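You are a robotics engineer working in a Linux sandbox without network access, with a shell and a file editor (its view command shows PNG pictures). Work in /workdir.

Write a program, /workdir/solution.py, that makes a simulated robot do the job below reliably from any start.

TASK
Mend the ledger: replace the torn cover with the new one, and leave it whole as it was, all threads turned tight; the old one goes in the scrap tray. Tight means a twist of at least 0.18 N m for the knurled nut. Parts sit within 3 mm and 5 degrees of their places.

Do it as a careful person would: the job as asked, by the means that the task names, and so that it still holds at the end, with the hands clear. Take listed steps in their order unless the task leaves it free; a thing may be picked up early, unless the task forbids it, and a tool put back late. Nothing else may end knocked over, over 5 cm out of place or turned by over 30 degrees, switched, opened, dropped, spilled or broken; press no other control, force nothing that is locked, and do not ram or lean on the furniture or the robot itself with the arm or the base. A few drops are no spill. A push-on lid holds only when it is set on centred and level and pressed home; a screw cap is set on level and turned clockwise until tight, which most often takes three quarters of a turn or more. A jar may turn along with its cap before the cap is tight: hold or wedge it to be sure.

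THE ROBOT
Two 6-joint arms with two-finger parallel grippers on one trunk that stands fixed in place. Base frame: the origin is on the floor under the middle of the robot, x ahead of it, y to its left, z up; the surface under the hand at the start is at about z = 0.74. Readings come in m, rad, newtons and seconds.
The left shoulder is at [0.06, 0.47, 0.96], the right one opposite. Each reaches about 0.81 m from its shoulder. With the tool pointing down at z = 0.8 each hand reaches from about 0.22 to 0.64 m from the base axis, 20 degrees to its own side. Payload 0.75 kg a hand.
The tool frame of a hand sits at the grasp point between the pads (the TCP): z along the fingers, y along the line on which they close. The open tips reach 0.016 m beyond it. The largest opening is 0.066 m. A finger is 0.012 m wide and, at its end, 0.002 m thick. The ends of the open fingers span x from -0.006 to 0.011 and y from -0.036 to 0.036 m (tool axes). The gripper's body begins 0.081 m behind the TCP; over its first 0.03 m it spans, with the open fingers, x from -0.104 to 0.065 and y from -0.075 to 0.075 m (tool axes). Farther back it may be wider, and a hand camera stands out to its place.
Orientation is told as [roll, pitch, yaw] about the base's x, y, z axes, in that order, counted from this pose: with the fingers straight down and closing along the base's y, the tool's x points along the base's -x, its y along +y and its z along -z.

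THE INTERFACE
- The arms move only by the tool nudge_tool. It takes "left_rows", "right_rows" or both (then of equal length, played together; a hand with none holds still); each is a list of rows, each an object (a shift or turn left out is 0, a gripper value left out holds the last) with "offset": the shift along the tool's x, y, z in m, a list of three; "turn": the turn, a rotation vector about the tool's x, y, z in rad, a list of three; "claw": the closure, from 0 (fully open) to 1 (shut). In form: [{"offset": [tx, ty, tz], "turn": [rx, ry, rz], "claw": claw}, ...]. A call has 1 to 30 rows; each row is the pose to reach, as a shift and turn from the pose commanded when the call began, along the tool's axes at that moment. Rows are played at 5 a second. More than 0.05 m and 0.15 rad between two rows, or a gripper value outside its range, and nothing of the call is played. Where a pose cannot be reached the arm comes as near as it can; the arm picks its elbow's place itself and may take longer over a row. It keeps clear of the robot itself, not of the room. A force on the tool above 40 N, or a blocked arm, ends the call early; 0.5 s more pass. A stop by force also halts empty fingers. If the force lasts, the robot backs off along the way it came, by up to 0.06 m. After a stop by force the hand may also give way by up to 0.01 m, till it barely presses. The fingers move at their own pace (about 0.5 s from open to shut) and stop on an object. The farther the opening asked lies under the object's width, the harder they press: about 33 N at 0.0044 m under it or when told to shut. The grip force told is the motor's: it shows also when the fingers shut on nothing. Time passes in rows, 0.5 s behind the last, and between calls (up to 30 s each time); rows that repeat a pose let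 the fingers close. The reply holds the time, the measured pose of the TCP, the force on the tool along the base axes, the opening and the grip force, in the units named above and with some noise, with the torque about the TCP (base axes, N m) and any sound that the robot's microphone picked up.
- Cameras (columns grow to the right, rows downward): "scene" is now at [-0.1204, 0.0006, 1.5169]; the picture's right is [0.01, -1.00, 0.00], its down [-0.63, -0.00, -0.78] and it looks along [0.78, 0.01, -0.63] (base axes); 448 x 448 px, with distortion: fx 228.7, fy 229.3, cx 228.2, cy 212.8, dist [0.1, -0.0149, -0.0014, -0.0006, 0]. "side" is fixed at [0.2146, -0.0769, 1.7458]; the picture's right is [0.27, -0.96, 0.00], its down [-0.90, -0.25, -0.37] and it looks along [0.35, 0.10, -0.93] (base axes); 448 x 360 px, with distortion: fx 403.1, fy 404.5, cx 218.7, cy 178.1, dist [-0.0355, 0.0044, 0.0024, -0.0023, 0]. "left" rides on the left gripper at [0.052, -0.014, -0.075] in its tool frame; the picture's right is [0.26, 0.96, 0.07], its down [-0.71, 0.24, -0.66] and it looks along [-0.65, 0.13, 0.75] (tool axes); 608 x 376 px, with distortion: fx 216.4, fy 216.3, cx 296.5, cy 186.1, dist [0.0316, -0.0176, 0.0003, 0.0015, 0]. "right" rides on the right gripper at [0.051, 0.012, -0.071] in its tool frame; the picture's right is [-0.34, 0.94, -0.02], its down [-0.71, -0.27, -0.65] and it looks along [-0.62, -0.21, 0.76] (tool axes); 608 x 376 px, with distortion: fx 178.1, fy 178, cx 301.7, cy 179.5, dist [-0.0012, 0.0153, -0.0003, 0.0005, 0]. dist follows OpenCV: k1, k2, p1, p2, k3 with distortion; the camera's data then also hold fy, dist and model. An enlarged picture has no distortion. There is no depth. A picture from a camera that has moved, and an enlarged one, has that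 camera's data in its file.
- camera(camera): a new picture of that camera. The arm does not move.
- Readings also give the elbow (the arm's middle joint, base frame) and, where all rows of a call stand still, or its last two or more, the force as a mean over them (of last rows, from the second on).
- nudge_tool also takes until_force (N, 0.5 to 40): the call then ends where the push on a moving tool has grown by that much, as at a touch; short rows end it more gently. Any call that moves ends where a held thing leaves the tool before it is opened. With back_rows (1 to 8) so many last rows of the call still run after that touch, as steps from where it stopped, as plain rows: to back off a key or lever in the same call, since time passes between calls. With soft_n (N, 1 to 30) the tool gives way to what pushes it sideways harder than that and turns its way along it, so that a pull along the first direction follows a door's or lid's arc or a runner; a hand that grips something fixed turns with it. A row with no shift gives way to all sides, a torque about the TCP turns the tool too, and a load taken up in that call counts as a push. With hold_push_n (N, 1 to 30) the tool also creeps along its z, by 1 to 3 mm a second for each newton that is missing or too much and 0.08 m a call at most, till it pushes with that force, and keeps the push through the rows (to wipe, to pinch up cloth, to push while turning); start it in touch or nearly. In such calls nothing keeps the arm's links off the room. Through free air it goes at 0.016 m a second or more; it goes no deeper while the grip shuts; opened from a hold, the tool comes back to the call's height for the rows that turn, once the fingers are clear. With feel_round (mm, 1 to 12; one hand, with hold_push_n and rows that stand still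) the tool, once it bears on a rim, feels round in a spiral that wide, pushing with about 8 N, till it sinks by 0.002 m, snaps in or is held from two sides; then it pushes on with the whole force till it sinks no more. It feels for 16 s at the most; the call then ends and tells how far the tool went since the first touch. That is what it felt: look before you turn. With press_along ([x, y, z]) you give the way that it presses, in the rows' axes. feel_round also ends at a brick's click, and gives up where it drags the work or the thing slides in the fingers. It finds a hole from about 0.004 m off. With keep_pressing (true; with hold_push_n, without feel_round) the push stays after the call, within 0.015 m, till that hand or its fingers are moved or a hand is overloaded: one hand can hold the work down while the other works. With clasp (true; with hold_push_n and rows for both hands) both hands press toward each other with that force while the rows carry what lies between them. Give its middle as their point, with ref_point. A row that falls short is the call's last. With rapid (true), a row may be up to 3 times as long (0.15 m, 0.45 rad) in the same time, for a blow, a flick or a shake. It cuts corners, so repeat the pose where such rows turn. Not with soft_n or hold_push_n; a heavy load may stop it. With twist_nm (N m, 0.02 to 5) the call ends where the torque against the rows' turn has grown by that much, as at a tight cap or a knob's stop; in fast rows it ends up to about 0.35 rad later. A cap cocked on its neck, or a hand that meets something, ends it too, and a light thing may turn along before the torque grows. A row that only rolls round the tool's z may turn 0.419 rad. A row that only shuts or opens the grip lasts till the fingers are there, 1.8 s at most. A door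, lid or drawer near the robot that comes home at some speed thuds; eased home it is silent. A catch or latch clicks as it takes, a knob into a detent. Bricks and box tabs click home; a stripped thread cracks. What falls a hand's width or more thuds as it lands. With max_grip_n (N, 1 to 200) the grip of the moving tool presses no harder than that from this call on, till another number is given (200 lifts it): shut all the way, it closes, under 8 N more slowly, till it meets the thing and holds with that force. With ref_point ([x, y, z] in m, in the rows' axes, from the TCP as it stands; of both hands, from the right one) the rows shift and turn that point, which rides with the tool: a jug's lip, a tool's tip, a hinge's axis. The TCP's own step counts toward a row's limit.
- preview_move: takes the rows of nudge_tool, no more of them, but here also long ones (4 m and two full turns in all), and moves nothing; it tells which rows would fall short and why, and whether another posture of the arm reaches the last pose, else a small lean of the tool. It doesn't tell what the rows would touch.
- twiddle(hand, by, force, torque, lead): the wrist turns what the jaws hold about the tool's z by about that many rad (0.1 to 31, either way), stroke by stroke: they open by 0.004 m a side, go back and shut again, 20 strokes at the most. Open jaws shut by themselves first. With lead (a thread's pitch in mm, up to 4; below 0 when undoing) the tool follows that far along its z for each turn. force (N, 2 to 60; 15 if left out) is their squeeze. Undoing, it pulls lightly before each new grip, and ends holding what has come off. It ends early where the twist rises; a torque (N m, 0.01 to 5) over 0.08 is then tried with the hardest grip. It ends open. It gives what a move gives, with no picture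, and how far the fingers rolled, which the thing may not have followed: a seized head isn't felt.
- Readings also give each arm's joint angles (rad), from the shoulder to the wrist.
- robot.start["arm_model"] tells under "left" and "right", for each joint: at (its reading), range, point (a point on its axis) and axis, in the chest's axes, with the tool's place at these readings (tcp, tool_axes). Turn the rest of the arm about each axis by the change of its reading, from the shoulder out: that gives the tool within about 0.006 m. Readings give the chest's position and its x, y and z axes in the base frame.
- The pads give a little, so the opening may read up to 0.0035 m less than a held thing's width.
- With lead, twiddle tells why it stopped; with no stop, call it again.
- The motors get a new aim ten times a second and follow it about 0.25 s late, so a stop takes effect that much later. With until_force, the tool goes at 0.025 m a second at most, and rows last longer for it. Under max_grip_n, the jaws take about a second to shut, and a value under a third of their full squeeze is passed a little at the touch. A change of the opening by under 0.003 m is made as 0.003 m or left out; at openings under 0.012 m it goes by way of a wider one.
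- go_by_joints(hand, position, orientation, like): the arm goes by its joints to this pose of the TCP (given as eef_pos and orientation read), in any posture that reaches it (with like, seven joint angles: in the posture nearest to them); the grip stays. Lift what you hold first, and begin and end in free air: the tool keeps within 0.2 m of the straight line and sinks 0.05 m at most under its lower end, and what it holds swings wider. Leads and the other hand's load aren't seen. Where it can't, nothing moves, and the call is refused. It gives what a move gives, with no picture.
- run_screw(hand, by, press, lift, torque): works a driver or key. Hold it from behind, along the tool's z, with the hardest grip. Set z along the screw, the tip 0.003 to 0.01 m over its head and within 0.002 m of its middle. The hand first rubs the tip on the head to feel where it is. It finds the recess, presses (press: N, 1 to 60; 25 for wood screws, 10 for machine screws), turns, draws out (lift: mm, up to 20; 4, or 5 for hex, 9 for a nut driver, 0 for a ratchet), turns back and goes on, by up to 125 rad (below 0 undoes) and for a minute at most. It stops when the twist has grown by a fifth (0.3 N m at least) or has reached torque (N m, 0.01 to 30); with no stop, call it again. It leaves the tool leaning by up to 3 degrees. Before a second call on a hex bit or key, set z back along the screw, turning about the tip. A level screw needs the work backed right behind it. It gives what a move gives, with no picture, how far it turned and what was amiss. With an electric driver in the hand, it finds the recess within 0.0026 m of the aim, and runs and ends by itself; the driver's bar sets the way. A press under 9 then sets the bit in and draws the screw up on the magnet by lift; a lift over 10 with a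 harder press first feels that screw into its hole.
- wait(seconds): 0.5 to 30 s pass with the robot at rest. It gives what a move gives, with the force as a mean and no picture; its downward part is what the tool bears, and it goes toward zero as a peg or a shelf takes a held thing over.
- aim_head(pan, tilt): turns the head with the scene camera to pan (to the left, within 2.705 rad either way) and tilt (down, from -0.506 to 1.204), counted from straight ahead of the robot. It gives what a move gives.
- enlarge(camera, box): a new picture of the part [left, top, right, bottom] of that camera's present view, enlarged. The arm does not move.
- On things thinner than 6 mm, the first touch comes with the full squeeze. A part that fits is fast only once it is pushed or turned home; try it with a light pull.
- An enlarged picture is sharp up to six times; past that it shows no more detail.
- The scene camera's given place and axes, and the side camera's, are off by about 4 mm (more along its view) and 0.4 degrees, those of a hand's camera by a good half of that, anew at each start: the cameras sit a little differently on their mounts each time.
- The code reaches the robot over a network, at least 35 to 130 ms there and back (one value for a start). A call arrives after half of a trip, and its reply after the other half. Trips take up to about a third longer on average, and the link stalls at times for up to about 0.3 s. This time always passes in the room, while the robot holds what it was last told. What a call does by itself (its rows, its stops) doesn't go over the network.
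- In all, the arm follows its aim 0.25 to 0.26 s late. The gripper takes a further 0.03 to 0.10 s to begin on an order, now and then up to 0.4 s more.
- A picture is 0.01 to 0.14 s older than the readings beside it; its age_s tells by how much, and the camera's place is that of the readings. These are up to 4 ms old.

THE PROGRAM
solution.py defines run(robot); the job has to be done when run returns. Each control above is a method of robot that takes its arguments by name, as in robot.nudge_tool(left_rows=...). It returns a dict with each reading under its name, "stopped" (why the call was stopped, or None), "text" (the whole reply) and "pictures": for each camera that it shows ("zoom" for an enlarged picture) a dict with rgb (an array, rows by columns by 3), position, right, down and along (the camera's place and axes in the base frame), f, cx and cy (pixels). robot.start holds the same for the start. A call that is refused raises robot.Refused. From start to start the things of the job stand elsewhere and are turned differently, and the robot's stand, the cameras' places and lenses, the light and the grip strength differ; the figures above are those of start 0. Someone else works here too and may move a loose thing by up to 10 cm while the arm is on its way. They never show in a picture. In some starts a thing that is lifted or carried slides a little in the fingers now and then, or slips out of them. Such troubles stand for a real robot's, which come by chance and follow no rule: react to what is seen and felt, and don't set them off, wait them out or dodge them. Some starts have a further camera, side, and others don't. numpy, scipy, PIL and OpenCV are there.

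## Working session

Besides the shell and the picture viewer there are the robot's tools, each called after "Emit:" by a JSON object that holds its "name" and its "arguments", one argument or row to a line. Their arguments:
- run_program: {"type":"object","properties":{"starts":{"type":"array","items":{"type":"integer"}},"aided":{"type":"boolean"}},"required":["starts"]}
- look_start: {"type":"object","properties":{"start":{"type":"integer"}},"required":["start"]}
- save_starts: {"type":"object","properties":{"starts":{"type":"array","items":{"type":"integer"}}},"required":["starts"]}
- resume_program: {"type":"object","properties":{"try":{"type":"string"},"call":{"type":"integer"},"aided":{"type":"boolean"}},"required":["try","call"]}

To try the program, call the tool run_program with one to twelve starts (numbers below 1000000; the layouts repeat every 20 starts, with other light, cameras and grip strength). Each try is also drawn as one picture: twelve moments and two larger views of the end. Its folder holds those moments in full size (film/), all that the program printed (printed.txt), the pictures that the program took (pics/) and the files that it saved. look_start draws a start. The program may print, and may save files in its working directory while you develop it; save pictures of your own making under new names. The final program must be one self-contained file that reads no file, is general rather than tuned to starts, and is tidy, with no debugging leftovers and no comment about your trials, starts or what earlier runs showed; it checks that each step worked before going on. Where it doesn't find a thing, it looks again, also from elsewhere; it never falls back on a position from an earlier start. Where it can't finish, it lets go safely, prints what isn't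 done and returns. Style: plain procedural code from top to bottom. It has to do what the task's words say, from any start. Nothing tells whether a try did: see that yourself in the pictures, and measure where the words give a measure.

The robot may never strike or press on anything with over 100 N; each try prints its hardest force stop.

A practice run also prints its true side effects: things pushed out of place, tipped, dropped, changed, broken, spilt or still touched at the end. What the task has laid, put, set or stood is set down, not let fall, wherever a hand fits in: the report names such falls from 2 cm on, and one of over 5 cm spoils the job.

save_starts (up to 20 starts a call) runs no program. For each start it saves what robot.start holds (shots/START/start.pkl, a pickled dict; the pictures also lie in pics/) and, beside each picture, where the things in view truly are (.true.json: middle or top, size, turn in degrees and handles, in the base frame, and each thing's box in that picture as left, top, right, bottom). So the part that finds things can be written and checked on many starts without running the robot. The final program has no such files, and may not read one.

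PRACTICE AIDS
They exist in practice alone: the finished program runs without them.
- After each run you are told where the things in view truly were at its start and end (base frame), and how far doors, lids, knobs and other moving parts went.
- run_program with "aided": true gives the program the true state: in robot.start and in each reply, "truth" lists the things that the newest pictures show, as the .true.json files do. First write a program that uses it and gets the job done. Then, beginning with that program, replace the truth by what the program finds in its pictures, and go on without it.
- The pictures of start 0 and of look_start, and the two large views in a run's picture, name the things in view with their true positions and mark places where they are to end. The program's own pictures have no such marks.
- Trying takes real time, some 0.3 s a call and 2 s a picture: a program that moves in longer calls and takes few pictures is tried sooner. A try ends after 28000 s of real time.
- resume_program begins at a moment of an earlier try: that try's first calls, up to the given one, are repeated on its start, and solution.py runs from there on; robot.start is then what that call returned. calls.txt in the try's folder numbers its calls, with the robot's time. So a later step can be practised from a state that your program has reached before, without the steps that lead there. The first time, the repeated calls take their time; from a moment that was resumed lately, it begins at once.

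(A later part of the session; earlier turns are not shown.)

```bash
cd /workdir/dev; cat src/d_arm.py src/e_motion.py
```

```text
# ---------------------------------------------------------------- the arms

SHOULDER = {"left": np.array([0.06, 0.47, 0.96]), "right": np.array([0.06, -0.47, 0.96])}
UPPER_ARM = (0.05955, 0.0, 0.3)
FOREARM = 0.3
WRIST = 0.19974

# What separates a reading from the truth, each at its likely extent: the arm's footing (6),
# the joints' zeros (6), the sag of shoulder and elbow (2) and the camera's mount (6).
FLAW_SPREAD = np.array([0.01] * 3 + [0.006] * 3 + [0.012, 0.02, 0.02, 0.035, 0.035, 0.035]
                       + [0.01] * 2 + [0.002] * 3 + [0.004] * 3)
flaws = {hand: np.zeros(len(FLAW_SPREAD)) for hand in SHOULDER}
readings = {}


def tool_pose(hand, joints):
    return (pose_of(SHOULDER[hand], joints[0] * UP) @ about(y=joints[1])
            @ pose_of(UPPER_ARM, (0, joints[2], 0)) @ pose_of(FOREARM * UP, joints[3] * UP)
            @ about(y=joints[4]) @ pose_of(WRIST * UP, joints[5] * UP))


def wrist_from_shoulder(hand, pose):
    return pose[..., :3, 3] - WRIST * pose[..., :3, 2] - SHOULDER[hand]


def joints_for(hand, pose):
    x, y, z = wrist_from_shoulder(hand, pose)
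    upper, crook = norm(UPPER_ARM), np.arctan2(UPPER_ARM[0], UPPER_ARM[2])
    bend = np.arccos(min((x * x + y * y + z * z - upper ** 2 - FOREARM ** 2) / (2 * upper * FOREARM), 1))
    swing = np.arctan2(y, x)
    lean = np.arctan2(np.hypot(x, y), z) - np.arctan2(FOREARM * np.sin(bend), upper + FOREARM * np.cos(bend))
    rest = about(y=-lean - bend) @ about(z=-swing) @ pose
    return np.array([swing, lean - crook, bend + crook, np.arctan2(rest[1, 2], rest[0, 2]),
                     tilt_of(rest), np.arctan2(rest[2, 1], -rest[2, 0])])


def joint_flaws(flaw, joints):
    forearm = np.sin(joints[1] + joints[2])
    return flaw[6:12] + np.array([0, flaw[12] * (np.sin(joints[1] + 0.2) + 0.5 * forearm), flaw[13] * forearm, 0, 0, 0])


def true_pose(hand, read, flaw):
    joints = joints_for(hand, read)
    return pose_of(flaw[:3], flaw[3:6]) @ tool_pose(hand, joints + joint_flaws(flaw, joints))


def read_joints(hand, pose):
    """The joint readings at which the hand truly has this pose."""
    flaw = flaws[hand]
    joints = joints_for(hand, inv(pose_of(flaw[:3], flaw[3:6])) @ pose)
    return joints - joint_flaws(flaw, joints - joint_flaws(flaw, joints))


def read_pose(hand):
    roll, pitch, yaw = readings[hand + "_orientation"]
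    return at(*readings[hand + "_eef_pos"]) @ about(z=yaw) @ about(y=pitch) @ about(x=roll) @ DOWN


def hand_pose(hand):
    return true_pose(hand, read_pose(hand), flaws[hand])


def opening(hand):
    return readings[hand + "_gripper_width"]


def camera_pose(hand, view, flaw):
    return true_pose(hand, view["read"], flaw) @ view["mount"] @ pose_of(flaw[14:17], flaw[17:])


def hand_view(hand, picture):
    """A hand camera's picture at its true pose, with the fingers masked out."""
    view = view_of(picture)
    view["read"] = read_pose(hand)
    view["mount"] = inv(view["read"]) @ view["pose"]
    view["pose"] = camera_pose(hand, view, flaws[hand])
    finger = np.vstack([block(-0.008, 0.013, -0.002, 0.005, 0.018, 0.018),
                        block(-0.016, 0.021, -0.002, 0.04, -0.03, -0.07)])
    carriage = block(-0.02, 0.021, 0, 0.075, -0.055, -0.075)
    for corners in (finger, carriage):
        for side in (-1, 1):
            spots = pixels(view, (corners + (0, opening(hand) / 2, 0)) * (1, side, 1), view["mount"])
            cv2.fillConvexPoly(view["clear"], cv2.convexHull(spots.astype(np.int32)), 0)
    return view


def sightings(view, names, shift, turn):
    """The edge points found in a view whose own pose is in doubt: on the things, and in the picture."""
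    places, share, count = fit([view], names, freedom(view["pose"], [shift] * 3, [turn] * 3), place)
    if share < 0.45 or count < 20:
        return None
    edges = expected_edges(view, names, places)
    gaps, found = match_edges(view, edges, 3)
    return {"view": view, "share": share, "name": edges["name"], "normal": edges["normal"],
            "point": carry(place[names[0]] @ inv(places[names[0]]), edges["point"]),
            "spot": pixels(view, edges["point"]) + gaps[:, None] * edges["normal"],
            "weight": found * np.sqrt(0.1 * edges["weight"]) / edge_noise(edges)}


def solve_flaws(hand, seen, groups):
    """Find the arm's flaws and the things' places that explain all sightings at once."""
    splits = np.cumsum([len(FLAW_SPREAD)] + [len(ways) for _, ways in groups])

    def misses(unknowns):
        flaw, *amounts = np.split(unknowns, splits)
        motions = {name: np.eye(4) for name in place}
        for (names, ways), amount in zip(groups, amounts):
            motions = moved(motions, names, ways, amount)
        result = []
        for sight in seen:
            points = sight["point"].copy()
            for name, motion in motions.items():
                points[sight["name"] == name] = carry(motion, points[sight["name"] == name])
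            spots = pixels(sight["view"], points, camera_pose(hand, sight["view"], flaw * FLAW_SPREAD))
            result.append(((spots - sight["spot"]) * sight["normal"]).sum(1) * sight["weight"])
        return result

    def softened(unknowns):
        miss = np.concatenate(misses(unknowns))
        return np.r_[miss / (1 + (miss / 0.5) ** 2) ** 0.3, unknowns]

    unknowns = least_squares(softened, np.zeros(splits[-1]), ftol=1e-4, max_nfev=60).x
    flaw, *amounts = np.split(unknowns, splits)
    flaws[hand] = flaw * FLAW_SPREAD
    for (names, ways), amount in zip(groups, amounts):
        accept(moved(place, names, ways, amount))
    return [np.median(abs(miss[miss != 0])) for miss in misses(unknowns)]


# ---------------------------------------------------------------- moving

SAG = np.array([0.0, 0.017, 0.008, 0.0, 0.0, 0.0])
FRICTION = np.array([0.004, 0.011, 0.008, 0.003, 0.003, 0.006])
FULL_OPENING = 0.066
command = {}


class Trouble(Exception):
    """A step has not worked."""


def act(control, **arguments):
    reply = control(**arguments)
    readings.update(reply)
    return reply


def travel(robot, hand, pose):
    """Go through free air to a pose, roughly."""
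    goal = tool_pose(hand, read_joints(hand, pose) - SAG)
    angles = Rotation.from_matrix((goal @ DOWN)[:3, :3]).as_euler("xyz")
    act(robot.go_by_joints, hand=hand, position=goal[:3, 3].tolist(), orientation=angles.tolist())
    command[hand] = goal


def play(robot, hand, goals, claws=None, **options):
    """Command these poses row by row; tells why the rows were stopped, or None."""
    for first in range(0, len(goals), 30):
        steps = [inv(command[hand]) @ goal for goal in goals[first:first + 30]]
        rows = [{"offset": step[:3, 3].tolist(), "turn": turn_of(step).tolist()} for step in steps]
        for row, claw in zip(rows, (claws or [])[first:]):
            row["claw"] = claw
        reply = act(robot.nudge_tool, **{hand + "_rows": rows}, **options)
        command[hand] = command[hand] @ steps[-1]
        if reply["stopped"]:
            command[hand] = tool_pose(hand, joints_for(hand, read_pose(hand)) - SAG)
            return reply["stopped"]
    return None


def follow(robot, hand, path, **options):
    """Run the joints along a path, each led by as much as its friction and weight hold it back."""
    last = joints_for(hand, read_pose(hand))
    lead = np.clip(wrap(joints_for(hand, command[hand]) - last) + SAG, -0.15, 0.15)
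    goals = []
    for joints in path:
        change = wrap(joints - last)
        taken_up = np.clip(lead + 2 * change, -FRICTION, FRICTION)
        lead = np.where(change > 0, np.maximum(lead, taken_up), np.minimum(lead, taken_up))
        goals.append(tool_pose(hand, joints + lead - SAG))
        last = joints
    return play(robot, hand, goals, **options)


def glide(robot, hand, *poses, pace=0.02, **options):
    """Move in straight lines through the poses, by pace metres a row."""
    path, last = [], hand_pose(hand)
    for pose in poses:
        step = inv(last) @ pose
        count = int(max(norm(step[:3, 3]) / pace, norm(turn_of(step)) / min(5 * pace, 0.1))) + 1
        path += [read_joints(hand, between(last, pose, (k + 1) / count)) for k in range(count)]
        last = pose
    return follow(robot, hand, path, **options)


def miss_of(hand, pose):
    now = hand_pose(hand)
    return np.r_[pose[:3, 3] - now[:3, 3], turn_of(pose @ inv(now))]


def creep(robot, hand, pose):
    """A small move that spares the sticky big joints, at the price of a slight lean."""
    joints = joints_for(hand, read_pose(hand))
    now = tool_pose(hand, joints)
    nearby = [tool_pose(hand, joints + 0.001 * one) for one in np.eye(6)]
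    effect = np.transpose([np.r_[near[:3, 3] - now[:3, 3], turn_of(near @ inv(now))] for near in nearby]) / 0.001
    care = np.array([1, 1, 1, 0.02, 0.02, 0.1])
    reluctance = np.diag([0.15, 0.03, 0.15, 0.005, 0.005, 0.005])
    change = np.linalg.lstsq(np.vstack([effect * care[:, None], reluctance]),
                             np.r_[miss_of(hand, pose) * care, np.zeros(6)], rcond=None)[0]
    return follow(robot, hand, [joints + change])


def set_opening(robot, hand, width, force=200):
    return play(robot, hand, [command[hand]], [1 - width / FULL_OPENING], max_grip_n=force)


def facing(hand, spot, roll=0.0):
    """The hand straight down at a spot, with its last joint at roll."""
    x, y, _ = spot - SHOULDER[hand]
    return at(*spot) @ about(z=np.arctan2(y, x) - roll) @ DOWN


def park(robot, hand):
    travel(robot, hand, facing(hand, SHOULDER[hand] * (1, 1.1, 1) + (0.22, 0, 0.08)))
```

```bash
cd /workdir/dev; cat src/f_find.py src/g_calibrate.py; cat mk.py wrap.py x1.py lib.py off.py
```

```text
# ---------------------------------------------------------------- finding things

CELL = 0.004
MAP_CORNER = np.array([0.16, -0.72])
MAP_SHAPE = (180, 360)
table = {"height": 0.74, "scene fix": np.eye(4)}


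def corners_of(names, places=place):
    return np.vstack([carry(places[name], corners * size[name]) for name in names for corners, _, _ in SHAPES[name]])


def snap(robot, camera, view=None, points=None):
    """A new view from a camera; given its whole view and some points, enlarged around those."""
    if view is None:
        picture = robot.camera(camera=camera)["pictures"][camera]
    else:
        spots, frame = pixels(view, points), np.array(view["clear"].shape[::-1])
        half = frame * np.clip((0.58 * np.ptp(spots, axis=0) / frame).max() + 0.01, 1 / 12, 1 / 2)
        middle = np.clip((spots.min(0) + spots.max(0)) / 2, half, frame - half)
        picture = robot.enlarge(camera=camera, box=[int(v) for v in np.r_[middle - half, middle + half]])["pictures"]["zoom"]
    if camera != "scene":
        return hand_view(camera, picture)
    view = view_of(picture)
    view["pose"] = table["scene fix"] @ view["pose"]
    return view


def paint(image, ring, value):
    cells = (shadow(ring, table["view"]["pose"][:3, 3], table["height"]) - MAP_CORNER) / CELL
    cv2.fillConvexPoly(image, np.rint(cells[:, ::-1]).astype(np.int32), value)


def survey(robot):
    """Join two scene pictures into a view straight down, and map its colours against the bare table's."""
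    whole = snap(robot, "scene")
    eye = whole["pose"][:3, 3]
    cells = (np.stack(np.indices(np.multiply(MAP_SHAPE, 2)), -1) - 0.5) * CELL / 2 + MAP_CORNER
    points = np.dstack([cells, np.full(cells.shape[:2], table["height"])])
    colours = sample(whole["tone"], pixels(whole, points))
    x, y = cells[..., 0] - 0.5, cells[..., 1]
    middle = (abs(x) < 0.14) & (abs(y) < 0.55)
    for side in (y < 0, y >= 0):
        view = snap(robot, "scene", whole, points[middle & side])
        spots = pixels(view, points)
        sharp, inside = sample(view["tone"], spots), side & (sample(view["clear"], spots) > 0.99)
        colours[inside] = sharp[inside] + np.median((colours - sharp)[inside & middle], 0)
    focal = 2 * (eye[2] - table["height"]) / CELL
    cy, cx = 2 * (eye[:2] - MAP_CORNER) / CELL + 0.5
    view = view_of({"rgb": np.exp(colours) - 15, "position": eye, "right": (0, 1, 0), "down": (1, 0, 0),
                    "along": -UP, "f": focal, "cx": cx, "cy": cy})
    terms = np.dstack([x ** 0, x, y, x * y, y * y])
    shade = np.median(colours[middle], 0)
    for limit in (0.3, 0.2, 0.12):
        bare = middle & (norm(colours - shade) < limit)
        shade = terms @ np.linalg.lstsq(terms[bare], colours[bare], rcond=None)[0]
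    colours = cv2.resize(np.float32(colours - shade), MAP_SHAPE[::-1])
    bare = bare_table(colours, middle[::2, ::2])
    top = cv2.fillConvexPoly(np.zeros_like(bare), cv2.convexHull(cv2.findNonZero(bare)), 1)
    table.update(whole=whole, view=view, map=colours, bare=bare, top=cv2.dilate(top, np.ones((3, 3))))


def bare_table(colours, middle):
    """The wide, smooth patches of the table's own colour."""
    soft = cv2.blur(colours, (3, 3))
    light = soft.mean(-1)
    smooth = norm(cv2.morphologyEx(soft, cv2.MORPH_GRADIENT, np.ones((3, 3)))) < 0.2
    plain = np.uint8(smooth & (norm(soft - light[..., None]) < 0.18) & (abs(light + 0.08) < 0.3))
    _, patches, stats, _ = cv2.connectedComponentsWithStats(cv2.erode(plain, np.ones((3, 3))))
    wide = [k for k in np.unique(patches[middle]) if k and stats[k, cv2.CC_STAT_AREA] > 150
            and norm(np.median(soft[patches == k], 0)) < 0.25]
    return cv2.dilate(np.uint8(np.isin(patches, wide)), np.ones((5, 5)))


def likely_poses(layout, above):
    """Where on the map the edges of a set of things show best, leaving out what the things above hide."""
    view, home = table["view"], np.array([0.5, 0.0])
    shown = np.ones(MAP_SHAPE, np.float32)
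    for _, ring, _, _ in outlines({name: place[name] for name in above}, view["pose"][:3, 3]):
        paint(shown, ring, 0)
    shown = cv2.erode(shown, np.ones((3, 3)))
    votes, found = {}, []
    for yaw in np.arange(0, 2 * np.pi, np.pi / 36):
        places = {name: at(*home, table["height"]) @ about(z=yaw) @ pose for name, pose in layout.items()}
        edges = expected_edges(view, layout, places)
        cells = np.rint((home - shadow(edges["point"], view["pose"][:3, 3], table["height"])) / CELL).astype(int)
        score = np.zeros(MAP_SHAPE, np.float32)
        for cell, normal, wanted, weight in zip(cells, edges["normal"], edges["change"], edges["weight"]):
            across = np.rint(1.3 * normal[::-1]).astype(int)
            key = (*across, *wanted)
            if key not in votes:
                change = np.roll(table["map"], -across, (0, 1)) - np.roll(table["map"], across, (0, 1))
                votes[key] = (cv2.blur(cv2.dilate(likeness(change, wanted), np.ones((3, 3))), (3, 3)) - 0.4) * shown
            score += np.roll(votes[key], cell, (0, 1)) * np.float32(weight ** 0.5)
        middle = corners_of(layout, places)[:8, :2].mean(0)
        score *= np.roll(table["top"], np.rint((home - middle) / CELL).astype(int), (0, 1))
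        peaks = np.argwhere((score == cv2.dilate(score, np.ones((11, 11)))) & (score > 0.01 * len(cells)))
        found += [(score[tuple(cell)] / len(cells), *(MAP_CORNER + cell * CELL), yaw) for cell in peaks]
    poses = []
    for _, x, y, yaw in sorted(found, reverse=True)[:200]:
        if all(norm(pose[:2, 3] - (x, y)) + 0.1 * abs(wrap(yaw - yaw_of(pose))) > 0.035 for pose in poses):
            poses.append(at(x, y, table["height"]) @ about(z=yaw))
    return poses[:20]


def hue_error(names, places):
    """How far the map's hues are from those that these things would show."""
    model = np.zeros(MAP_SHAPE + (4,), np.float32)
    for name, ring, colour, _ in outlines(places, table["view"]["pose"][:3, 3]):
        paint(model, ring, [*(colour - tone(GREY)).tolist(), float(name in names)])
    error = (model[..., :3] - table["map"])[model[..., 3] > 0]
    return norm(error - error.mean(1, keepdims=True)).mean() if len(error) else 1.0


def search(robot, layout, above=(), rise=0.004, lean=0.015, stretches=()):
    """Find a rigid set of things anywhere on the surveyed table, and confirm it close up."""
    names = list(layout)

    def refined(view, places, doubt):
        pose = places[names[0]]
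        pose = at(*corners_of(names[:1], places).mean(0)[:2], pose[2, 3]) @ about(z=yaw_of(pose))
        return fit([view], names, freedom(pose, (doubt, doubt, rise), (lean, lean, 8 * doubt), stretches), places)

    tries = [refined(table["view"], {**place, **{name: pose @ layout[name] for name in names}}, 0.008)
             for pose in likely_poses(layout, above)]
    tries = [(places, (share - 0.2 - hue_error(names, places)) * np.sqrt(count)) for places, share, count in tries]
    for places, _ in sorted(tries, key=lambda entry: -entry[1])[:3]:
        view = snap(robot, "scene", table["whole"], corners_of(names, places))
        places, share, count = refined(view, places, 0.004)
        if share > 0.55 and count > 8 and hue_error(names, places) < 0.5:
            accept(places)
            return view
    return None


def on_ledger(name):
    """The pose of a part of the whole ledger in the ledger's frame."""
    scale = size["ledger"][0]
    if name in ("torn", "new"):
        return at(z=scale * BLOCK_TOP)
    if name == "ledger":
        return at()
    return at(scale * POST_X[int(name[-1])], 0, scale * (BLOCK_TOP + SPINE_TOP))


# ---------------------------------------------------------------- getting ready

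book = ["ledger", "torn", "nut0", "nut1"]

# Hand poses round a thing: outward, sideways, up, and then the turns about these axes.
VANTAGES = [(-0.02, 0, 0.15, 0, 0.2, 0), (0.02, 0, 0.08, 0, 0, 1.3), (0, -0.08, 0.09, -0.35, 0, 0.4),
            (-0.04, 0, 0.07, 0, -0.3, 0), (0, 0.08, 0.09, 0.35, 0, -0.4), (0.02, 0, 0.07, 0, 0, -1.3),
            (0.02, 0, 0.11, 0, 0, -2.6), (-0.02, 0, 0.09, 0, 0.35, 0), (-0.1, 0, 0.17, 0, 0.1, 0),
            (-0.02, 0.08, 0.11, -0.3, 0.15, -0.4), (-0.02, -0.08, 0.11, 0.3, 0.15, 0.4)]


def overreach(hand, pose):
    """How far the wrist would lie beyond the arm's easy reach."""
    return norm(wrist_from_shoulder(hand, inv(pose_of(flaws[hand][:3], flaws[hand][3:6])) @ pose)) - 0.585


def within_reach(hand, pose):
    inward = -unit(wrist_from_shoulder(hand, pose) * (1, 1, 0))
    return pose_of(1.1 * max(overreach(hand, pose), 0) * inward) @ pose


def steady_view(robot, hand):
    act(robot.wait, seconds=0.5)
    return snap(robot, hand)


def calibrate(robot, hand, spot, groups):
    """Look at the things from many sides to learn how the arm's readings are off."""
    names = list(dict.fromkeys(name for members, _ in groups for name in members))
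    middle = within_reach(hand, facing(hand, spot)) @ DOWN @ at(x=-0.03)
    views = []
    for x, y, z, roll, pitch, yaw in VANTAGES:
        travel(robot, hand, within_reach(hand, middle @ at(x, y, z) @ about(roll, pitch) @ about(z=yaw) @ DOWN))
        views.append(steady_view(robot, hand))
    flaws[hand] = np.zeros(len(FLAW_SPREAD))
    for shift, turn in ((0.008, 0.045), (0.002, 0.008)):
        for view in views:
            view["pose"] = camera_pose(hand, view, flaws[hand])
        seen = [sight for sight in (sightings(view, names, shift, turn) for view in views) if sight]
        if len(seen) < 7:
            return False
        misses = solve_flaws(hand, seen, groups)
    return sum(miss < 0.7 for miss in misses) >= 8


def find(robot, layout, above=(), **doubts):
    """Search the table for things, and again with the head turned if they don't show."""
    for pan in (None, -0.3, 0.3, 0.0):
        if pan is not None:
            act(robot.aim_head, pan=pan, tilt=0.9)
            survey(robot)
        view = search(robot, layout, above, **doubts)
        if view:
            return view
    raise Trouble(f"can't find the {LABELS[next(iter(layout))]}")


def overview(robot):
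    """Take the hands out of the scene camera's way and survey the table."""
    for hand in SHOULDER:
        park(robot, hand)
    survey(robot)


def ready_right(robot):
    """Find the ledger and the new cover, their size and the table's height, and calibrate the right arm."""
    overview(robot)
    view = find(robot, {name: on_ledger(name) for name in book}, rise=0, stretches=[(0.04, 0.04, 0.04)])
    size["new"] = size["ledger"]
    find(robot, {"new": at()}, book, lean=0)
    both, before = book + ["new"], place["ledger"]
    groups = [(book, freedom(place["ledger"], (0.002, 0.002, 0.002), (0.01, 0.01, 0.005))),
              (["new"], freedom(place["new"], (0.003, 0.003, 0.003), (0, 0, 0.005))),
              (both, freedom(place["ledger"], stretches=[(0.012, 0.012, 0.012)]))]
    if not calibrate(robot, "right", carry(before, (0, 0, 0.06)), groups):
        raise Trouble("the right hand's pictures don't agree with each other")
    size["post0"] = size["post1"] = size["ledger"]
    table["height"] = place["new"][2, 3]
    seen, _, _ = fit([view], book, freedom(place["ledger"], (0.005, 0.003, 0.007)), place)
    table["scene fix"] = place["ledger"] @ inv(seen["ledger"]) @ table["scene fix"]

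# mk.py [exp.py|-|final] [run start call]
import sys,glob,pickle
src=''.join(open(f).read() for f in sorted(glob.glob('/workdir/dev/src/*.py')))
a=sys.argv[1:] or ['-']
if a[0]!='final':
    res=None
    if len(a)>1:
        L=pickle.load(open(f'/workdir/runs/{int(a[1]):03d}_start{a[2]}/log.pkl','rb')); res='/workdir/dev/resume.pkl'
        pickle.dump(L[int(a[3])][3],open(res,'wb')); print(L[int(a[3])][0],L[int(a[3])][2].get('t'))
    src+=open('/workdir/dev/wrap.py').read()+f'RESUME={res!r}\n'
    if a[0]!='-': src+=open('/workdir/dev/'+a[0]).read()
compile(src,'s','exec')
open('/workdir/solution.py','w').write(src.rstrip()+'\n')

# ================= dev wrapper
import pickle as _pk, copy as _cp, traceback as _tb, time as _tm, os as _os, sys as _sys
np.set_printoptions(precision=4,suppress=True,linewidth=200)
LOG=[]; TRUTH={}
def dbg(*a):
    with open('dbg.txt','a') as f: print(len(LOG)-1,f"t{readings.get('t',0):.0f}",*a,file=f)
def _state():
    G=globals()
    return _cp.deepcopy({k:G[k] for k in('place','size','flaws','command','book','held','done') if k in G}|{'table':{k:v for k,v in table.items() if k in('height','scene fix')}})
class _Proxy:
    def __init__(s,r): s._r=r; s.start=r.start; s.Refused=r.Refused
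    def __getattr__(s,n):
        def f(**kw):
            LOG[-1][3]=_state()
            r=getattr(s._r,n)(**kw)
            LOG.append([n,kw,r,None])
            if r.get('truth'): TRUTH['t']=r['truth']
            if r.get('stopped'): dbg('STOPPED',n,r['stopped'])
            x={k:v for k,v in r.items() if not k.startswith(('left','right','chest','head')) and k not in('text','pictures','truth','t','stopped')}
            if x and n not in('camera','enlarge'): dbg('EXTRA',x)
            return r
        return f
def _draw(view,names,places):
    im=np.clip(np.exp(view['tone'])-15,0,255).astype(np.uint8).copy()
    e=expected_edges(view,names,places)
    if len(e['point']):
        g,f=match_edges(view,e,3)
        for p,gg,ff in zip(pixels(view,e['point']),g/edge_noise(e),f):
            cv2.circle(im,tuple((p*16).astype(int)),14,(0,255,0) if ff and abs(gg)<2.2 else (0,120,255) if ff else (255,0,255),-1,cv2.LINE_AA,4)
    return im
_fit=fit
def fit(views,names,ways,places):
    r=_fit(views,names,ways,places); who=_sys._getframe(1).f_code.co_name
    if who!='sightings' and views[0] is not table.get('view'):
        n=list(names)[0]; d=inv(places[n])@r[0][n]
        dbg('  fit',list(names),f'{r[1]:.2f} {r[2]:.0f} d',(d[:3,3]*1e3).round(1),np.degrees(turn_of(d)).round(1),'->',(r[0][n][:3,3]*1e3).round(1),round(np.degrees(yaw_of(r[0][n])),1),round(np.degrees(tilt_of(r[0][n])),1))
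        _os.makedirs('fits',exist_ok=True); cv2.imwrite(f'fits/{len(LOG)-1:04d}_{n}.jpg',np.hstack([_draw(v,names,r[0]) for v in views])[...,::-1])
    return r
_solve=solve_flaws
def solve_flaws(hand,seen,groups):
    m=_solve(hand,seen,groups); dbg('cal',hand,np.round([s['share'] for s in seen],2),np.round(m,2),'\n    ',(flaws[hand]/FLAW_SPREAD).round(1),size['new'][0].round(4)); return m
def rshow(h,tag='',goal=None):
    r=readings; H=hand_pose(h)
    dbg(tag,(H[:3,3]*1e3).round(1),'' if goal is None else f'miss {(miss_of(h,goal)*1e3).round(1)}','q6',r[h+'_joint angles'][6],'F',r[h+'_ft_force'],'M',r[h+'_moment'],'w',r[h+'_gripper_width'],r[h+'_grasp_force'])
def tshow(robot,*names):
    robot.camera(camera='scene')
    for t in TRUTH.get('t',[]):
        if t['name'] in names: dbg('    TRUE',t['name'],t.get('centre',t.get('top')),t['yaw'],t.get('tilt'),t.get('foot_top_z'))
_run=globals().get('run')
def run(robot):
    LOG.append(['start',{},robot.start,None]); readings.update(robot.start); t0=_tm.time()
    if RESUME:
        st=_pk.load(open(RESUME,'rb'))
        for k,v in st.items():
            g=globals()[k]
            if isinstance(g,list): g[:]=v
            else: g.update(v)
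    try: (globals().get('experiment') or _run)(_Proxy(robot))
    except Exception: dbg(_tb.format_exc()); print(_tb.format_exc()[-400:])
    dbg('END real',round(_tm.time()-t0),'cpu',round(_tm.process_time()))
    for e in LOG:
        for p in (e[2].get('pictures') or {}).values(): p['rgb']=cv2.imencode('.png',p['rgb'])[1]
    _pk.dump(LOG,open('log.pkl','wb'))
def experiment(robot):
    act(robot.aim_head,pan=0,tilt=0.9)
    ready_right(robot); h='right'; dbg('READY')
    rng=np.random.default_rng(1)
    spot=place['nut0'][:3,3]
    travel(robot,h,facing(h,spot+(0,0,0.09)))
    for k in range(6):
        g=facing(h,spot+(0,0,0.05)+rng.uniform(-1,1,3)*(.012,.012,.008))
        glide(robot,h,g); rshow(h,'glide',g)
        for i in range(4):
            (creep if k%2 else glide)(robot,h,g); rshow(h,'creep' if k%2 else 'again',g)
        v=steady_view(robot,h); rshow(h,'wait ',g)
        fit([v],book,freedom(place['nut0'],[.002]*3,[.004]*3),place)
        z=snap(robot,h,v,corners_of(['nut0']))
        fit([z],['nut0'],freedom(place['nut0'],[.002]*3),place)
import glob,pickle,time,sys
src=''.join(open(f).read() for f in sorted(glob.glob('/workdir/dev/src/*.py')))
open('/workdir/dev/sol.py','w').write(src)
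sys.dont_write_bytecode=True
import sol
from sol import *
from off import load,pics,mont,Image
np.set_printoptions(precision=4,suppress=True,linewidth=200)
def true_places(T,sizes=True):
    g=lambda n:[t for t in T if t['name']==n]
    out={}
    s=(g('torn cover')+g('new cover'))[0]['size'][1]/0.225
    if sizes:
        for n in size: size[n]=np.ones(3)*s
    for n,k in(('torn cover','torn'),('new cover','new')):
        for t in g(n): out[k]=at(*t['centre'])@about(z=np.radians(t['yaw']+90))@at(0,-0.064*s,-0.008*s)
    for t in g('back board'): out['ledger']=at(*t['centre'])@about(z=np.radians(t['yaw']+90))@at(0,-0.064*s,-t['size'][2]/2)
    for i,t in enumerate(sorted(g('knurled nut'),key=lambda t:t['centre'][0])): out[f'nut{i}']=at(*t['centre'])@at(z=-0.0075*s)
    for t in g('scrap tray'):
        if 'top' in t:
            out['tray']=at(*t['top'])@at(z=-0.004)@about(z=np.radians(t['yaw']+90))
            if sizes: size['tray']=np.array([t['size'][1]/0.274,t['size'][0]/0.218,1])
    return out
def draw(view,names,places=None,sc=2,span=3):
    places=place if places is None else places
    im=np.clip(np.exp(view['tone'])-15,0,255); im[view['clear']<.5]+=(0,0,50); im=cv2.resize(np.clip(im,0,255).astype(np.uint8),None,fx=sc,fy=sc,interpolation=cv2.INTER_CUBIC)
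    e=expected_edges(view,names,places)
    if len(e['point']):
        g,f=match_edges(view,e,span)
        for p,gg,ff in zip(pixels(view,e['point']),g,f):
            cv2.circle(im,tuple((((p+.5)*sc-.5)*16).astype(int)),18,(0,255,0) if ff and abs(gg)<1 else (0,120,255) if ff else (255,0,255),-1,cv2.LINE_AA,4)
    return im
def hv(L,i,hand):
    for e in L[:i]:
        readings.update({k:v for k,v in e[2].items() if k.startswith(('left_','right_'))})
    return hand_view(hand,list(L[i][2]['pictures'].values())[0])
def rgb(view):
    im=np.clip(np.exp(view['tone'])-15,0,255); im[view['clear']<.5]+=(0,0,60); return im
import sys,glob,os; sys.path.insert(0,'/workdir/dev')
from base import *
from PIL import Image
def load(run,s=None):
    d=f'/workdir/runs/{run:03d}_start{s}' if s is not None else glob.glob(f'/workdir/runs/{run:03d}_*')[0]
    L=pickle.load(open(d+'/log.pkl','rb'))
    for e in L:
        for p in (e[2].get('pictures') or {}).values():
            if p['rgb'].ndim<3: p['rgb']=cv2.imdecode(p['rgb'],1)
    return L
def pics(L): return [(i,k,p) for i,e in enumerate(L) if i for k,p in (e[2].get('pictures') or {}).items()]
def mont(ims,cols,out='/workdir/pics/a.png',sc=1.):
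    ims=[np.clip(i,0,255).astype(np.uint8) for i in ims]
    ims=[np.dstack([i]*3) if i.ndim==2 else i for i in ims]
    if sc!=1: ims=[cv2.resize(i,None,fx=sc,fy=sc,interpolation=cv2.INTER_AREA if sc<1 else cv2.INTER_CUBIC) for i in ims]
    h=max(i.shape[0] for i in ims);w=max(i.shape[1] for i in ims)
    M=np.zeros((h*((len(ims)+cols-1)//cols),w*cols,3),np.uint8)
    for k,i in enumerate(ims): M[k//cols*h:k//cols*h+i.shape[0],k%cols*w:k%cols*w+i.shape[1]]=i
    Image.fromarray(M).save(out)
def ortho(c,z,x0=0.2,x1=0.85,y0=-0.7,y1=0.7,res=0.002):
    X,Y=np.meshgrid(np.arange(x1,x0,-res),np.arange(y1,y0,-res),indexing='ij')
    uv=project(c,np.stack([X.ravel(),Y.ravel(),np.full(X.size,z)],1)).astype(np.float32).reshape(*X.shape,2)
    return cv2.remap(c['rgb'],uv[...,0],uv[...,1],cv2.INTER_CUBIC)
from scipy.optimize import least_squares
def rect(c,o,R,s,z,res=0.0003,x0=-0.12,x1=0.12,y0=-0.024,y1=0.15):
    X,Y=np.meshgrid(np.arange(x1,x0,-res),np.arange(y1,y0,-res),indexing='ij')
    Q=np.stack([X.ravel(),Y.ravel(),np.full(X.size,z)],1)*s@R.T+o
    uv=project(c,Q).astype(np.float32)
    d=Q-c['position']; uv[d@c['along']<0.45*np.linalg.norm(d,axis=1)]=-9
    uv=uv.reshape(*X.shape,2)
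    return cv2.remap(c['rgb'],uv[...,0],uv[...,1],cv2.INTER_LINEAR)
def patchfit(c,T,o,R,s,res=0.0005,z=0.004,wins=(40,10,4,3)):
    g=lambda a: cv2.GaussianBlur(a[...,1].astype(np.float32),(0,0),1.0)
    Tg=g(T); m=np.zeros(Tg.shape,np.uint8); m[20:-20,18:262]=1
    pts=cv2.goodFeaturesToTrack(Tg,300,0.01,8,mask=m,blockSize=9)[:,0].astype(int)
    f=lambda u,v: np.stack([0.12-v*res,0.15-u*res,z+0*u],-1)*s
    for w in wins:
        I=np.pad(g(rect(c,o,R,s,z,res)),60); A=[];B=[]
        h=14
        for u,v in pts:
            r=cv2.matchTemplate(I[v+60-h-w:v+61+h+w,u+60-h-w:u+61+h+w],Tg[v-h:v+h+1,u-h:u+h+1],cv2.TM_CCOEFF_NORMED)
            _,mx,_,(a,b)=cv2.minMaxLoc(r)
            if mx<(0.6 if w>5 else 0.8) or min(a,b)==0 or max(a,b)==2*w: continue
            da=(r[b,a-1]-r[b,a+1])/2/(r[b,a-1]+r[b,a+1]-2*mx-1e-9); db=(r[b-1,a]-r[b+1,a])/2/(r[b-1,a]+r[b+1,a]-2*mx-1e-9)
            A.append((u,v));B.append((u+a+da-w,v+b+db-w))
        A=np.array(A,float);B=np.array(B)
        H,inl=cv2.findHomography(A,B,cv2.RANSAC,2.5 if w>5 else 1.0); inl=inl[:,0]>0
        X=f(*A[inl].T); uv=project(c,f(*B[inl].T)@R.T+o)
        sol=least_squares(lambda x:(project(c,X@(rv(x[3:])@R).T+o+x[:3])-uv).ravel(),np.zeros(6),loss='soft_l1',f_scale=0.3)
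        o=o+sol.x[:3];R=rv(sol.x[3:])@R
    return o,R,inl.sum(),sol.fun.std()
```

```bash
cd /workdir; ls runs shots | head -80; cat runs/011_start7/dbg.txt | cut -c1-220 | head -70; cat start0/pics/000_scene.json | head -40; ls start0/pics shots/0 shots/0/pics
```

```text
runs:
002_start0
004_start0
004_start1
004_start2
004_start3
004_start4
004_start5
004_start6
004_start7
004_start8
004_start9
005_start7
006_start7
007_start7
008_start7
009_start10
009_start11
009_start12
009_start13
009_start14
009_start15
009_start16
009_start17
009_start18
009_start19
009_start22
009_start25
010_start7
011_start25
011_start7

shots:
0
1
10
100
1000
1003
103
11
12
123456
13
14
15
16
17
18
19
2
20
21
22
23
24
25
3
4
40
43
5
5000
50003
6
7
8
9
999999
4 t5 EXTRA {'taken': ''}
5 t5 EXTRA {'3.19 times; it has an f, cx and cy of its own': ''}
6 t5 EXTRA {'3.19 times; it has an f, cx and cy of its own': ''}
7 t5 EXTRA {'6.03 times; it has an f, cx and cy of its own': ''}
7 t5   fit ['ledger', 'torn', 'nut0', 'nut1'] 0.74 342 d [-0.3  0.   0. ] [-0.   0.1 -0.1] -> [ 433.6 -186.5  740.7] 12.1 0.0
8 t5 EXTRA {'5.99 times; it has an f, cx and cy of its own': ''}
8 t5   fit ['new'] 0.83 211 d [ 1.8 -1.9 -3.1] [0. 0. 0.] -> [ 460.1 -365.   730.3] 10.2 0.0
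11 t12 EXTRA {'taken': ''}
14 t15 EXTRA {'taken': ''}
17 t17 EXTRA {'taken': ''}
20 t20 EXTRA {'taken': ''}
23 t22 EXTRA {'taken': ''}
26 t25 EXTRA {'taken': ''}
29 t28 EXTRA {'taken': ''}
32 t32 EXTRA {'taken': ''}
35 t34 EXTRA {'taken': ''}
38 t37 EXTRA {'taken': ''}
41 t40 EXTRA {'taken': ''}
41 t40 cal right [0.63 0.45 0.57 0.53 0.67 0.57 0.5  0.7  0.51] [0.21 0.14 0.12 0.17 0.12 0.12 0.13 0.14 0.15] 
     [-0.1  0.3  0.9 -0.6 -0.6  0.5  1.   0.3  0.4 -0.8  0.6 -1.2  0.1  0.1  0.4  0.1  0.5  0.6  0.2 -0.1] 1.0253
41 t40 cal right [0.55 0.63 0.69 0.66 0.73 0.81 0.78 0.6  0.72 0.82 0.72] [0.19 0.19 0.13 0.11 0.17 0.15 0.13 0.19 0.15 0.16 0.15] 
     [ 0.1  0.1  0.4 -0.8 -1.1  0.5  1.   0.   0.4 -0.8  0.8 -1.2  0.3  0.1  0.5  0.3  0.1  0.1  0.  -0.2] 1.0262
41 t40   fit ['ledger', 'torn', 'nut0', 'nut1'] 0.77 338 d [ 7.6 -3.4 -9.4] [-0.  0. -0.] -> [ 444.2 -189.3  727.9] 12.3 0.9
41 t40 READY
43 t46 glide [ 375.2 -190.5  829.1] miss [-1.1  1.1  0.9  5.4  1.3  5.2] q6 0.023 F [1.4, -1.0, 2.7] M [-0.02, 0.12, 0.09] w 0.066 0.1
44 t46 again [ 372.5 -189.4  827.1] miss [ 1.6  0.1  2.9  2.2 -1.5 -0.1] q6 0.017 F [5.7, 3.8, -0.6] M [-0.06, 0.11, -0.13] w 0.066 0.1
45 t47 again [ 371.9 -189.8  828. ] miss [ 2.2  0.5  2.1  5.8 -7.7 -3.9] q6 0.012 F [-1.6, 0.3, -4.7] M [0.03, -0.12, -0.06] w 0.066 0.0
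46 t48 again [ 374.  -188.5  831.2] miss [ 0.1 -0.9 -1.1 -1.   0.9 -3. ] q6 0.012 F [0.3, 0.5, -5.5] M [-0.03, 0.12, 0.07] w 0.066 0.0
47 t49 again [ 375.6 -188.1  831.8] miss [-1.6 -1.2 -1.8 -7.7  5.9 -0.3] q6 0.012 F [0.5, 1.9, -3.4] M [-0.04, -0.01, -0.02] w 0.066 0.0
49 t50 EXTRA {'taken': ''}
49 t50 wait  [ 376.  -188.5  831.7] miss [-2.  -0.8 -1.7 -6.1  7.3  1.8] q6 0.016 F [-0.2, -0.3, -2.3] M [0.13, -0.1, 0.1] w 0.066 0.0
49 t50   fit ['ledger', 'torn', 'nut0', 'nut1'] 0.60 126 d [-0.2  0.1  0.2] [0.1 0.1 0.1] -> [ 435.8 -187.4  737.6] 12.4 0.8
50 t50 EXTRA {'4.82 times; it has an f, cx and cy of its own': ''}
50 t50   fit ['nut0'] 0.52 140 d [-0.1 -0.1 -0.7] [-0.  0. -0.] -> [ 373.7 -200.2  785. ] 12.3 0.9
51 t51 glide [ 384.3 -205.1  833. ] miss [ 0.2  0.5  1.5  2.9 -4.3 -0.7] q6 0.016 F [8.4, 6.2, -4.3] M [0.06, -0.07, 0.03] w 0.066 0.0
52 t52 creep [ 383.7 -204.7  833.9] miss [ 0.9  0.1  0.6 -1.5 -5.   3.2] q6 0.016 F [6.3, 6.4, -3.9] M [-0.03, -0.02, 0.12] w 0.066 0.1
53 t52 creep [ 384.8 -205.4  834.2] miss [-0.3  0.7  0.3  2.4  1.5 -1.7] q6 0.016 F [5.8, 4.7, -4.4] M [-0.08, 0.07, 0.01] w 0.066 0.0
54 t53 creep [ 385.7 -204.7  835.3] miss [-1.2  0.  -0.8 -0.6  5.5 -1.8] q6 0.016 F [6.5, 5.5, -4.0] M [-0.11, 0.04, 0.01] w 0.066 0.1
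55 t54 creep [ 383.2 -204.7  835.1] miss [ 1.4  0.1 -0.6 -2.5 -7.2 -1.8] q6 0.009 F [2.9, 2.8, -2.4] M [0.02, -0.08, -0.04] w 0.066 0.1
57 t55 EXTRA {'taken': ''}
57 t55 wait  [ 383.  -204.8  835.1] miss [ 1.6  0.2 -0.6 -1.9 -8.  -1.7] q6 0.009 F [2.2, 2.9, -2.9] M [-0.01, -0.14, -0.05] w 0.066 0.1
57 t55   fit ['ledger', 'torn', 'nut0', 'nut1'] 0.46 187 d [-0.6  0.2  0.3] [0.1 0.1 0. ] -> [ 435.4 -187.3  737.6] 12.3 0.8
58 t55 EXTRA {'4.95 times; it has an f, cx and cy of its own': ''}
58 t55   fit ['nut0'] 0.46 143 d [-1.8 -0.4  2.6] [-0.  0. -0.] -> [ 372.1 -200.9  788.3] 12.3 0.9
59 t56 glide [ 382.2 -203.   834.8] miss [-0.6  0.6  1.7 -1.2  1.2 -0.1] q6 0.012 F [9.1, 5.8, -3.6] M [-0.05, 0.11, 0.1] w 0.066 0.0
60 t57 again [ 380.4 -202.8  835.5] miss [ 1.3  0.5  1.   3.3 -2.9 -1.9] q6 0.016 F [4.5, 1.9, -4.4] M [0.09, -0.1, 0.09] w 0.066 0.1
61 t58 again [ 382.5 -201.2  837.1] miss [-0.8 -1.2 -0.6 -0.8  2.9  1. ] q6 0.017 F [1.9, 1.8, -4.8] M [-0.06, 0.07, 0.13] w 0.066 0.1
62 t58 again [ 382.7 -201.1  837.9] miss [-1.  -1.3 -1.4 -4.3  4.   0.9] q6 0.017 F [6.9, 6.5, -3.8] M [0.12, -0.09, -0.04] w 0.066 0.1
63 t59 again [ 381.6 -202.8  837.4] miss [ 0.1  0.5 -0.9  1.3  3.1 -3.9] q6 0.014 F [5.9, 5.0, -2.6] M [0.07, -0.1, -0.06] w 0.066 0.1
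65 t60 EXTRA {'taken': ''}
65 t60 wait  [ 381.7 -203.2  837.2] miss [-0.   0.8 -0.7 -0.8 -1.1 -4. ] q6 0.01 F [5.1, 5.1, -2.9] M [0.02, -0.15, -0.05] w 0.066 0.1
65 t60   fit ['ledger', 'torn', 'nut0', 'nut1'] 0.41 187 d [-0.4  0.1  0.3] [ 0.1  0.1 -0. ] -> [ 435.6 -187.4  737.7] 12.3 0.8
66 t60 EXTRA {'5.01 times; it has an f, cx and cy of its own': ''}
66 t60   fit ['nut0'] 0.45 137 d [ 0.   1.5 -1.6] [-0.  0. -0.] -> [ 373.5 -198.7  784.1] 12.3 0.9
67 t62 glide [ 363.4 -193.9  835.8] miss [-1.  -0.1  0.5  3.8 -0.1  1.3] q6 0.019 F [8.6, 5.5, -3.1] M [-0.05, 0.12, 0.09] w 0.066 0.0
68 t62 creep [ 361.8 -195.1  835.6] miss [ 0.6  1.   0.8  6.3 -3.2  1.4] q6 0.019 F [7.6, 5.9, -4.1] M [0.03, -0.13, -0.12] w 0.066 0.1
69 t63 creep [ 361.8 -194.8  836.4] miss [ 0.6  0.8 -0.   4.4 -0.9  1.3] q6 0.017 F [6.4, 5.0, -3.3] M [-0.12, 0.05, -0.08] w 0.066 0.1
70 t64 creep [ 362.2 -193.5  836.4] miss [ 0.3 -0.5 -0.1 -0.3  1.7  1.1] q6 0.017 F [4.7, 3.8, -2.6] M [-0.13, 0.07, -0.04] w 0.066 0.0
71 t65 creep [ 362.8 -193.4  836.3] miss [-0.3 -0.7  0.  -2.3  3.8 -2. ] q6 0.016 F [6.3, 4.6, -2.0] M [-0.03, 0.1, -0.03] w 0.066 0.0
73 t66 EXTRA {'taken': ''}
73 t66 wait  [ 362.9 -193.5  836.3] miss [-0.5 -0.6  0.  -0.7  5.2 -1.9] q6 0.016 F [7.0, 5.1, -3.5] M [0.0, 0.05, -0.05] w 0.066 0.1
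73 t66   fit ['ledger', 'torn', 'nut0', 'nut1'] 0.66 161 d [-0.   0.3  0.2] [0.2 0.  0.1] -> [ 435.9 -187.1  737.6] 12.3 0.7
74 t66 EXTRA {'5.37 times; it has an f, cx and cy of its own': ''}
74 t66   fit ['nut0'] 0.52 153 d [-0.3  0.6  0.4] [-0.  0. -0.] -> [ 373.4 -199.6  786.1] 12.3 0.9
75 t67 glide [ 368.5 -193.2  830.8] miss [ 1.2 -0.   1.8 -1.9 -5.  -3.3] q6 0.009 F [-7.6, -5.0, 1.6] M [-0.1, 0.04, -0.06] w 0.066 0.0
76 t68 again [ 369.4 -193.1  830.8] miss [ 0.3 -0.1  1.7  1.3 -2.3 -2.1] q6 0.012 F [-4.9, -3.9, -1.1] M [0.11, -0.04, 0.08] w 0.066 0.1
77 t69 again [ 370.4 -193.2  832. ] miss [-0.7 -0.   0.6  5.  -1.7  0.1] q6 0.017 F [2.5, 2.7, -4.2] M [-0.03, 0.14, 0.06] w 0.066 0.0
78 t69 again [ 370.4 -192.9  831.9] miss [-0.7 -0.3  0.7 -1.7  3.2  0.8] q6 0.017 F [8.3, 5.9, -4.2] M [-0.13, 0.08, 0.12] w 0.066 0.1
79 t70 again [ 368.9 -194.1  833.5] miss [ 0.8  0.9 -1.   2.2 -1.4  2. ] q6 0.017 F [4.3, 3.6, -3.4] M [0.05, -0.17, -0.05] w 0.066 0.1
81 t71 EXTRA {'taken': ''}
{"position": [-0.1204, 0.0006, 1.5169], "right": [0.0064, -1.0, 0.0], "down": [-0.6302, -0.004, -0.7764], "along": [0.7764, 0.005, -0.6302], "f": 228.7, "cx": 228.2, "cy": 212.8, "fy": 229.3, "dist": [0.1, -0.0149, -0.0014, -0.0006, 0], "model": "radial", "age_s": 0.04}shots/0:
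pics
start.pkl

shots/0/pics:
000_left.json
000_left.png
000_left.true.json
000_right.json
000_right.png
000_right.true.json
000_scene.json
000_scene.png
000_scene.true.json
000_side.json
000_side.png
000_side.true.json

start0/pics:
000_left.json
000_left.png
000_right.json
000_right.png
000_scene.json
000_scene.png
000_side.json
000_side.png
```

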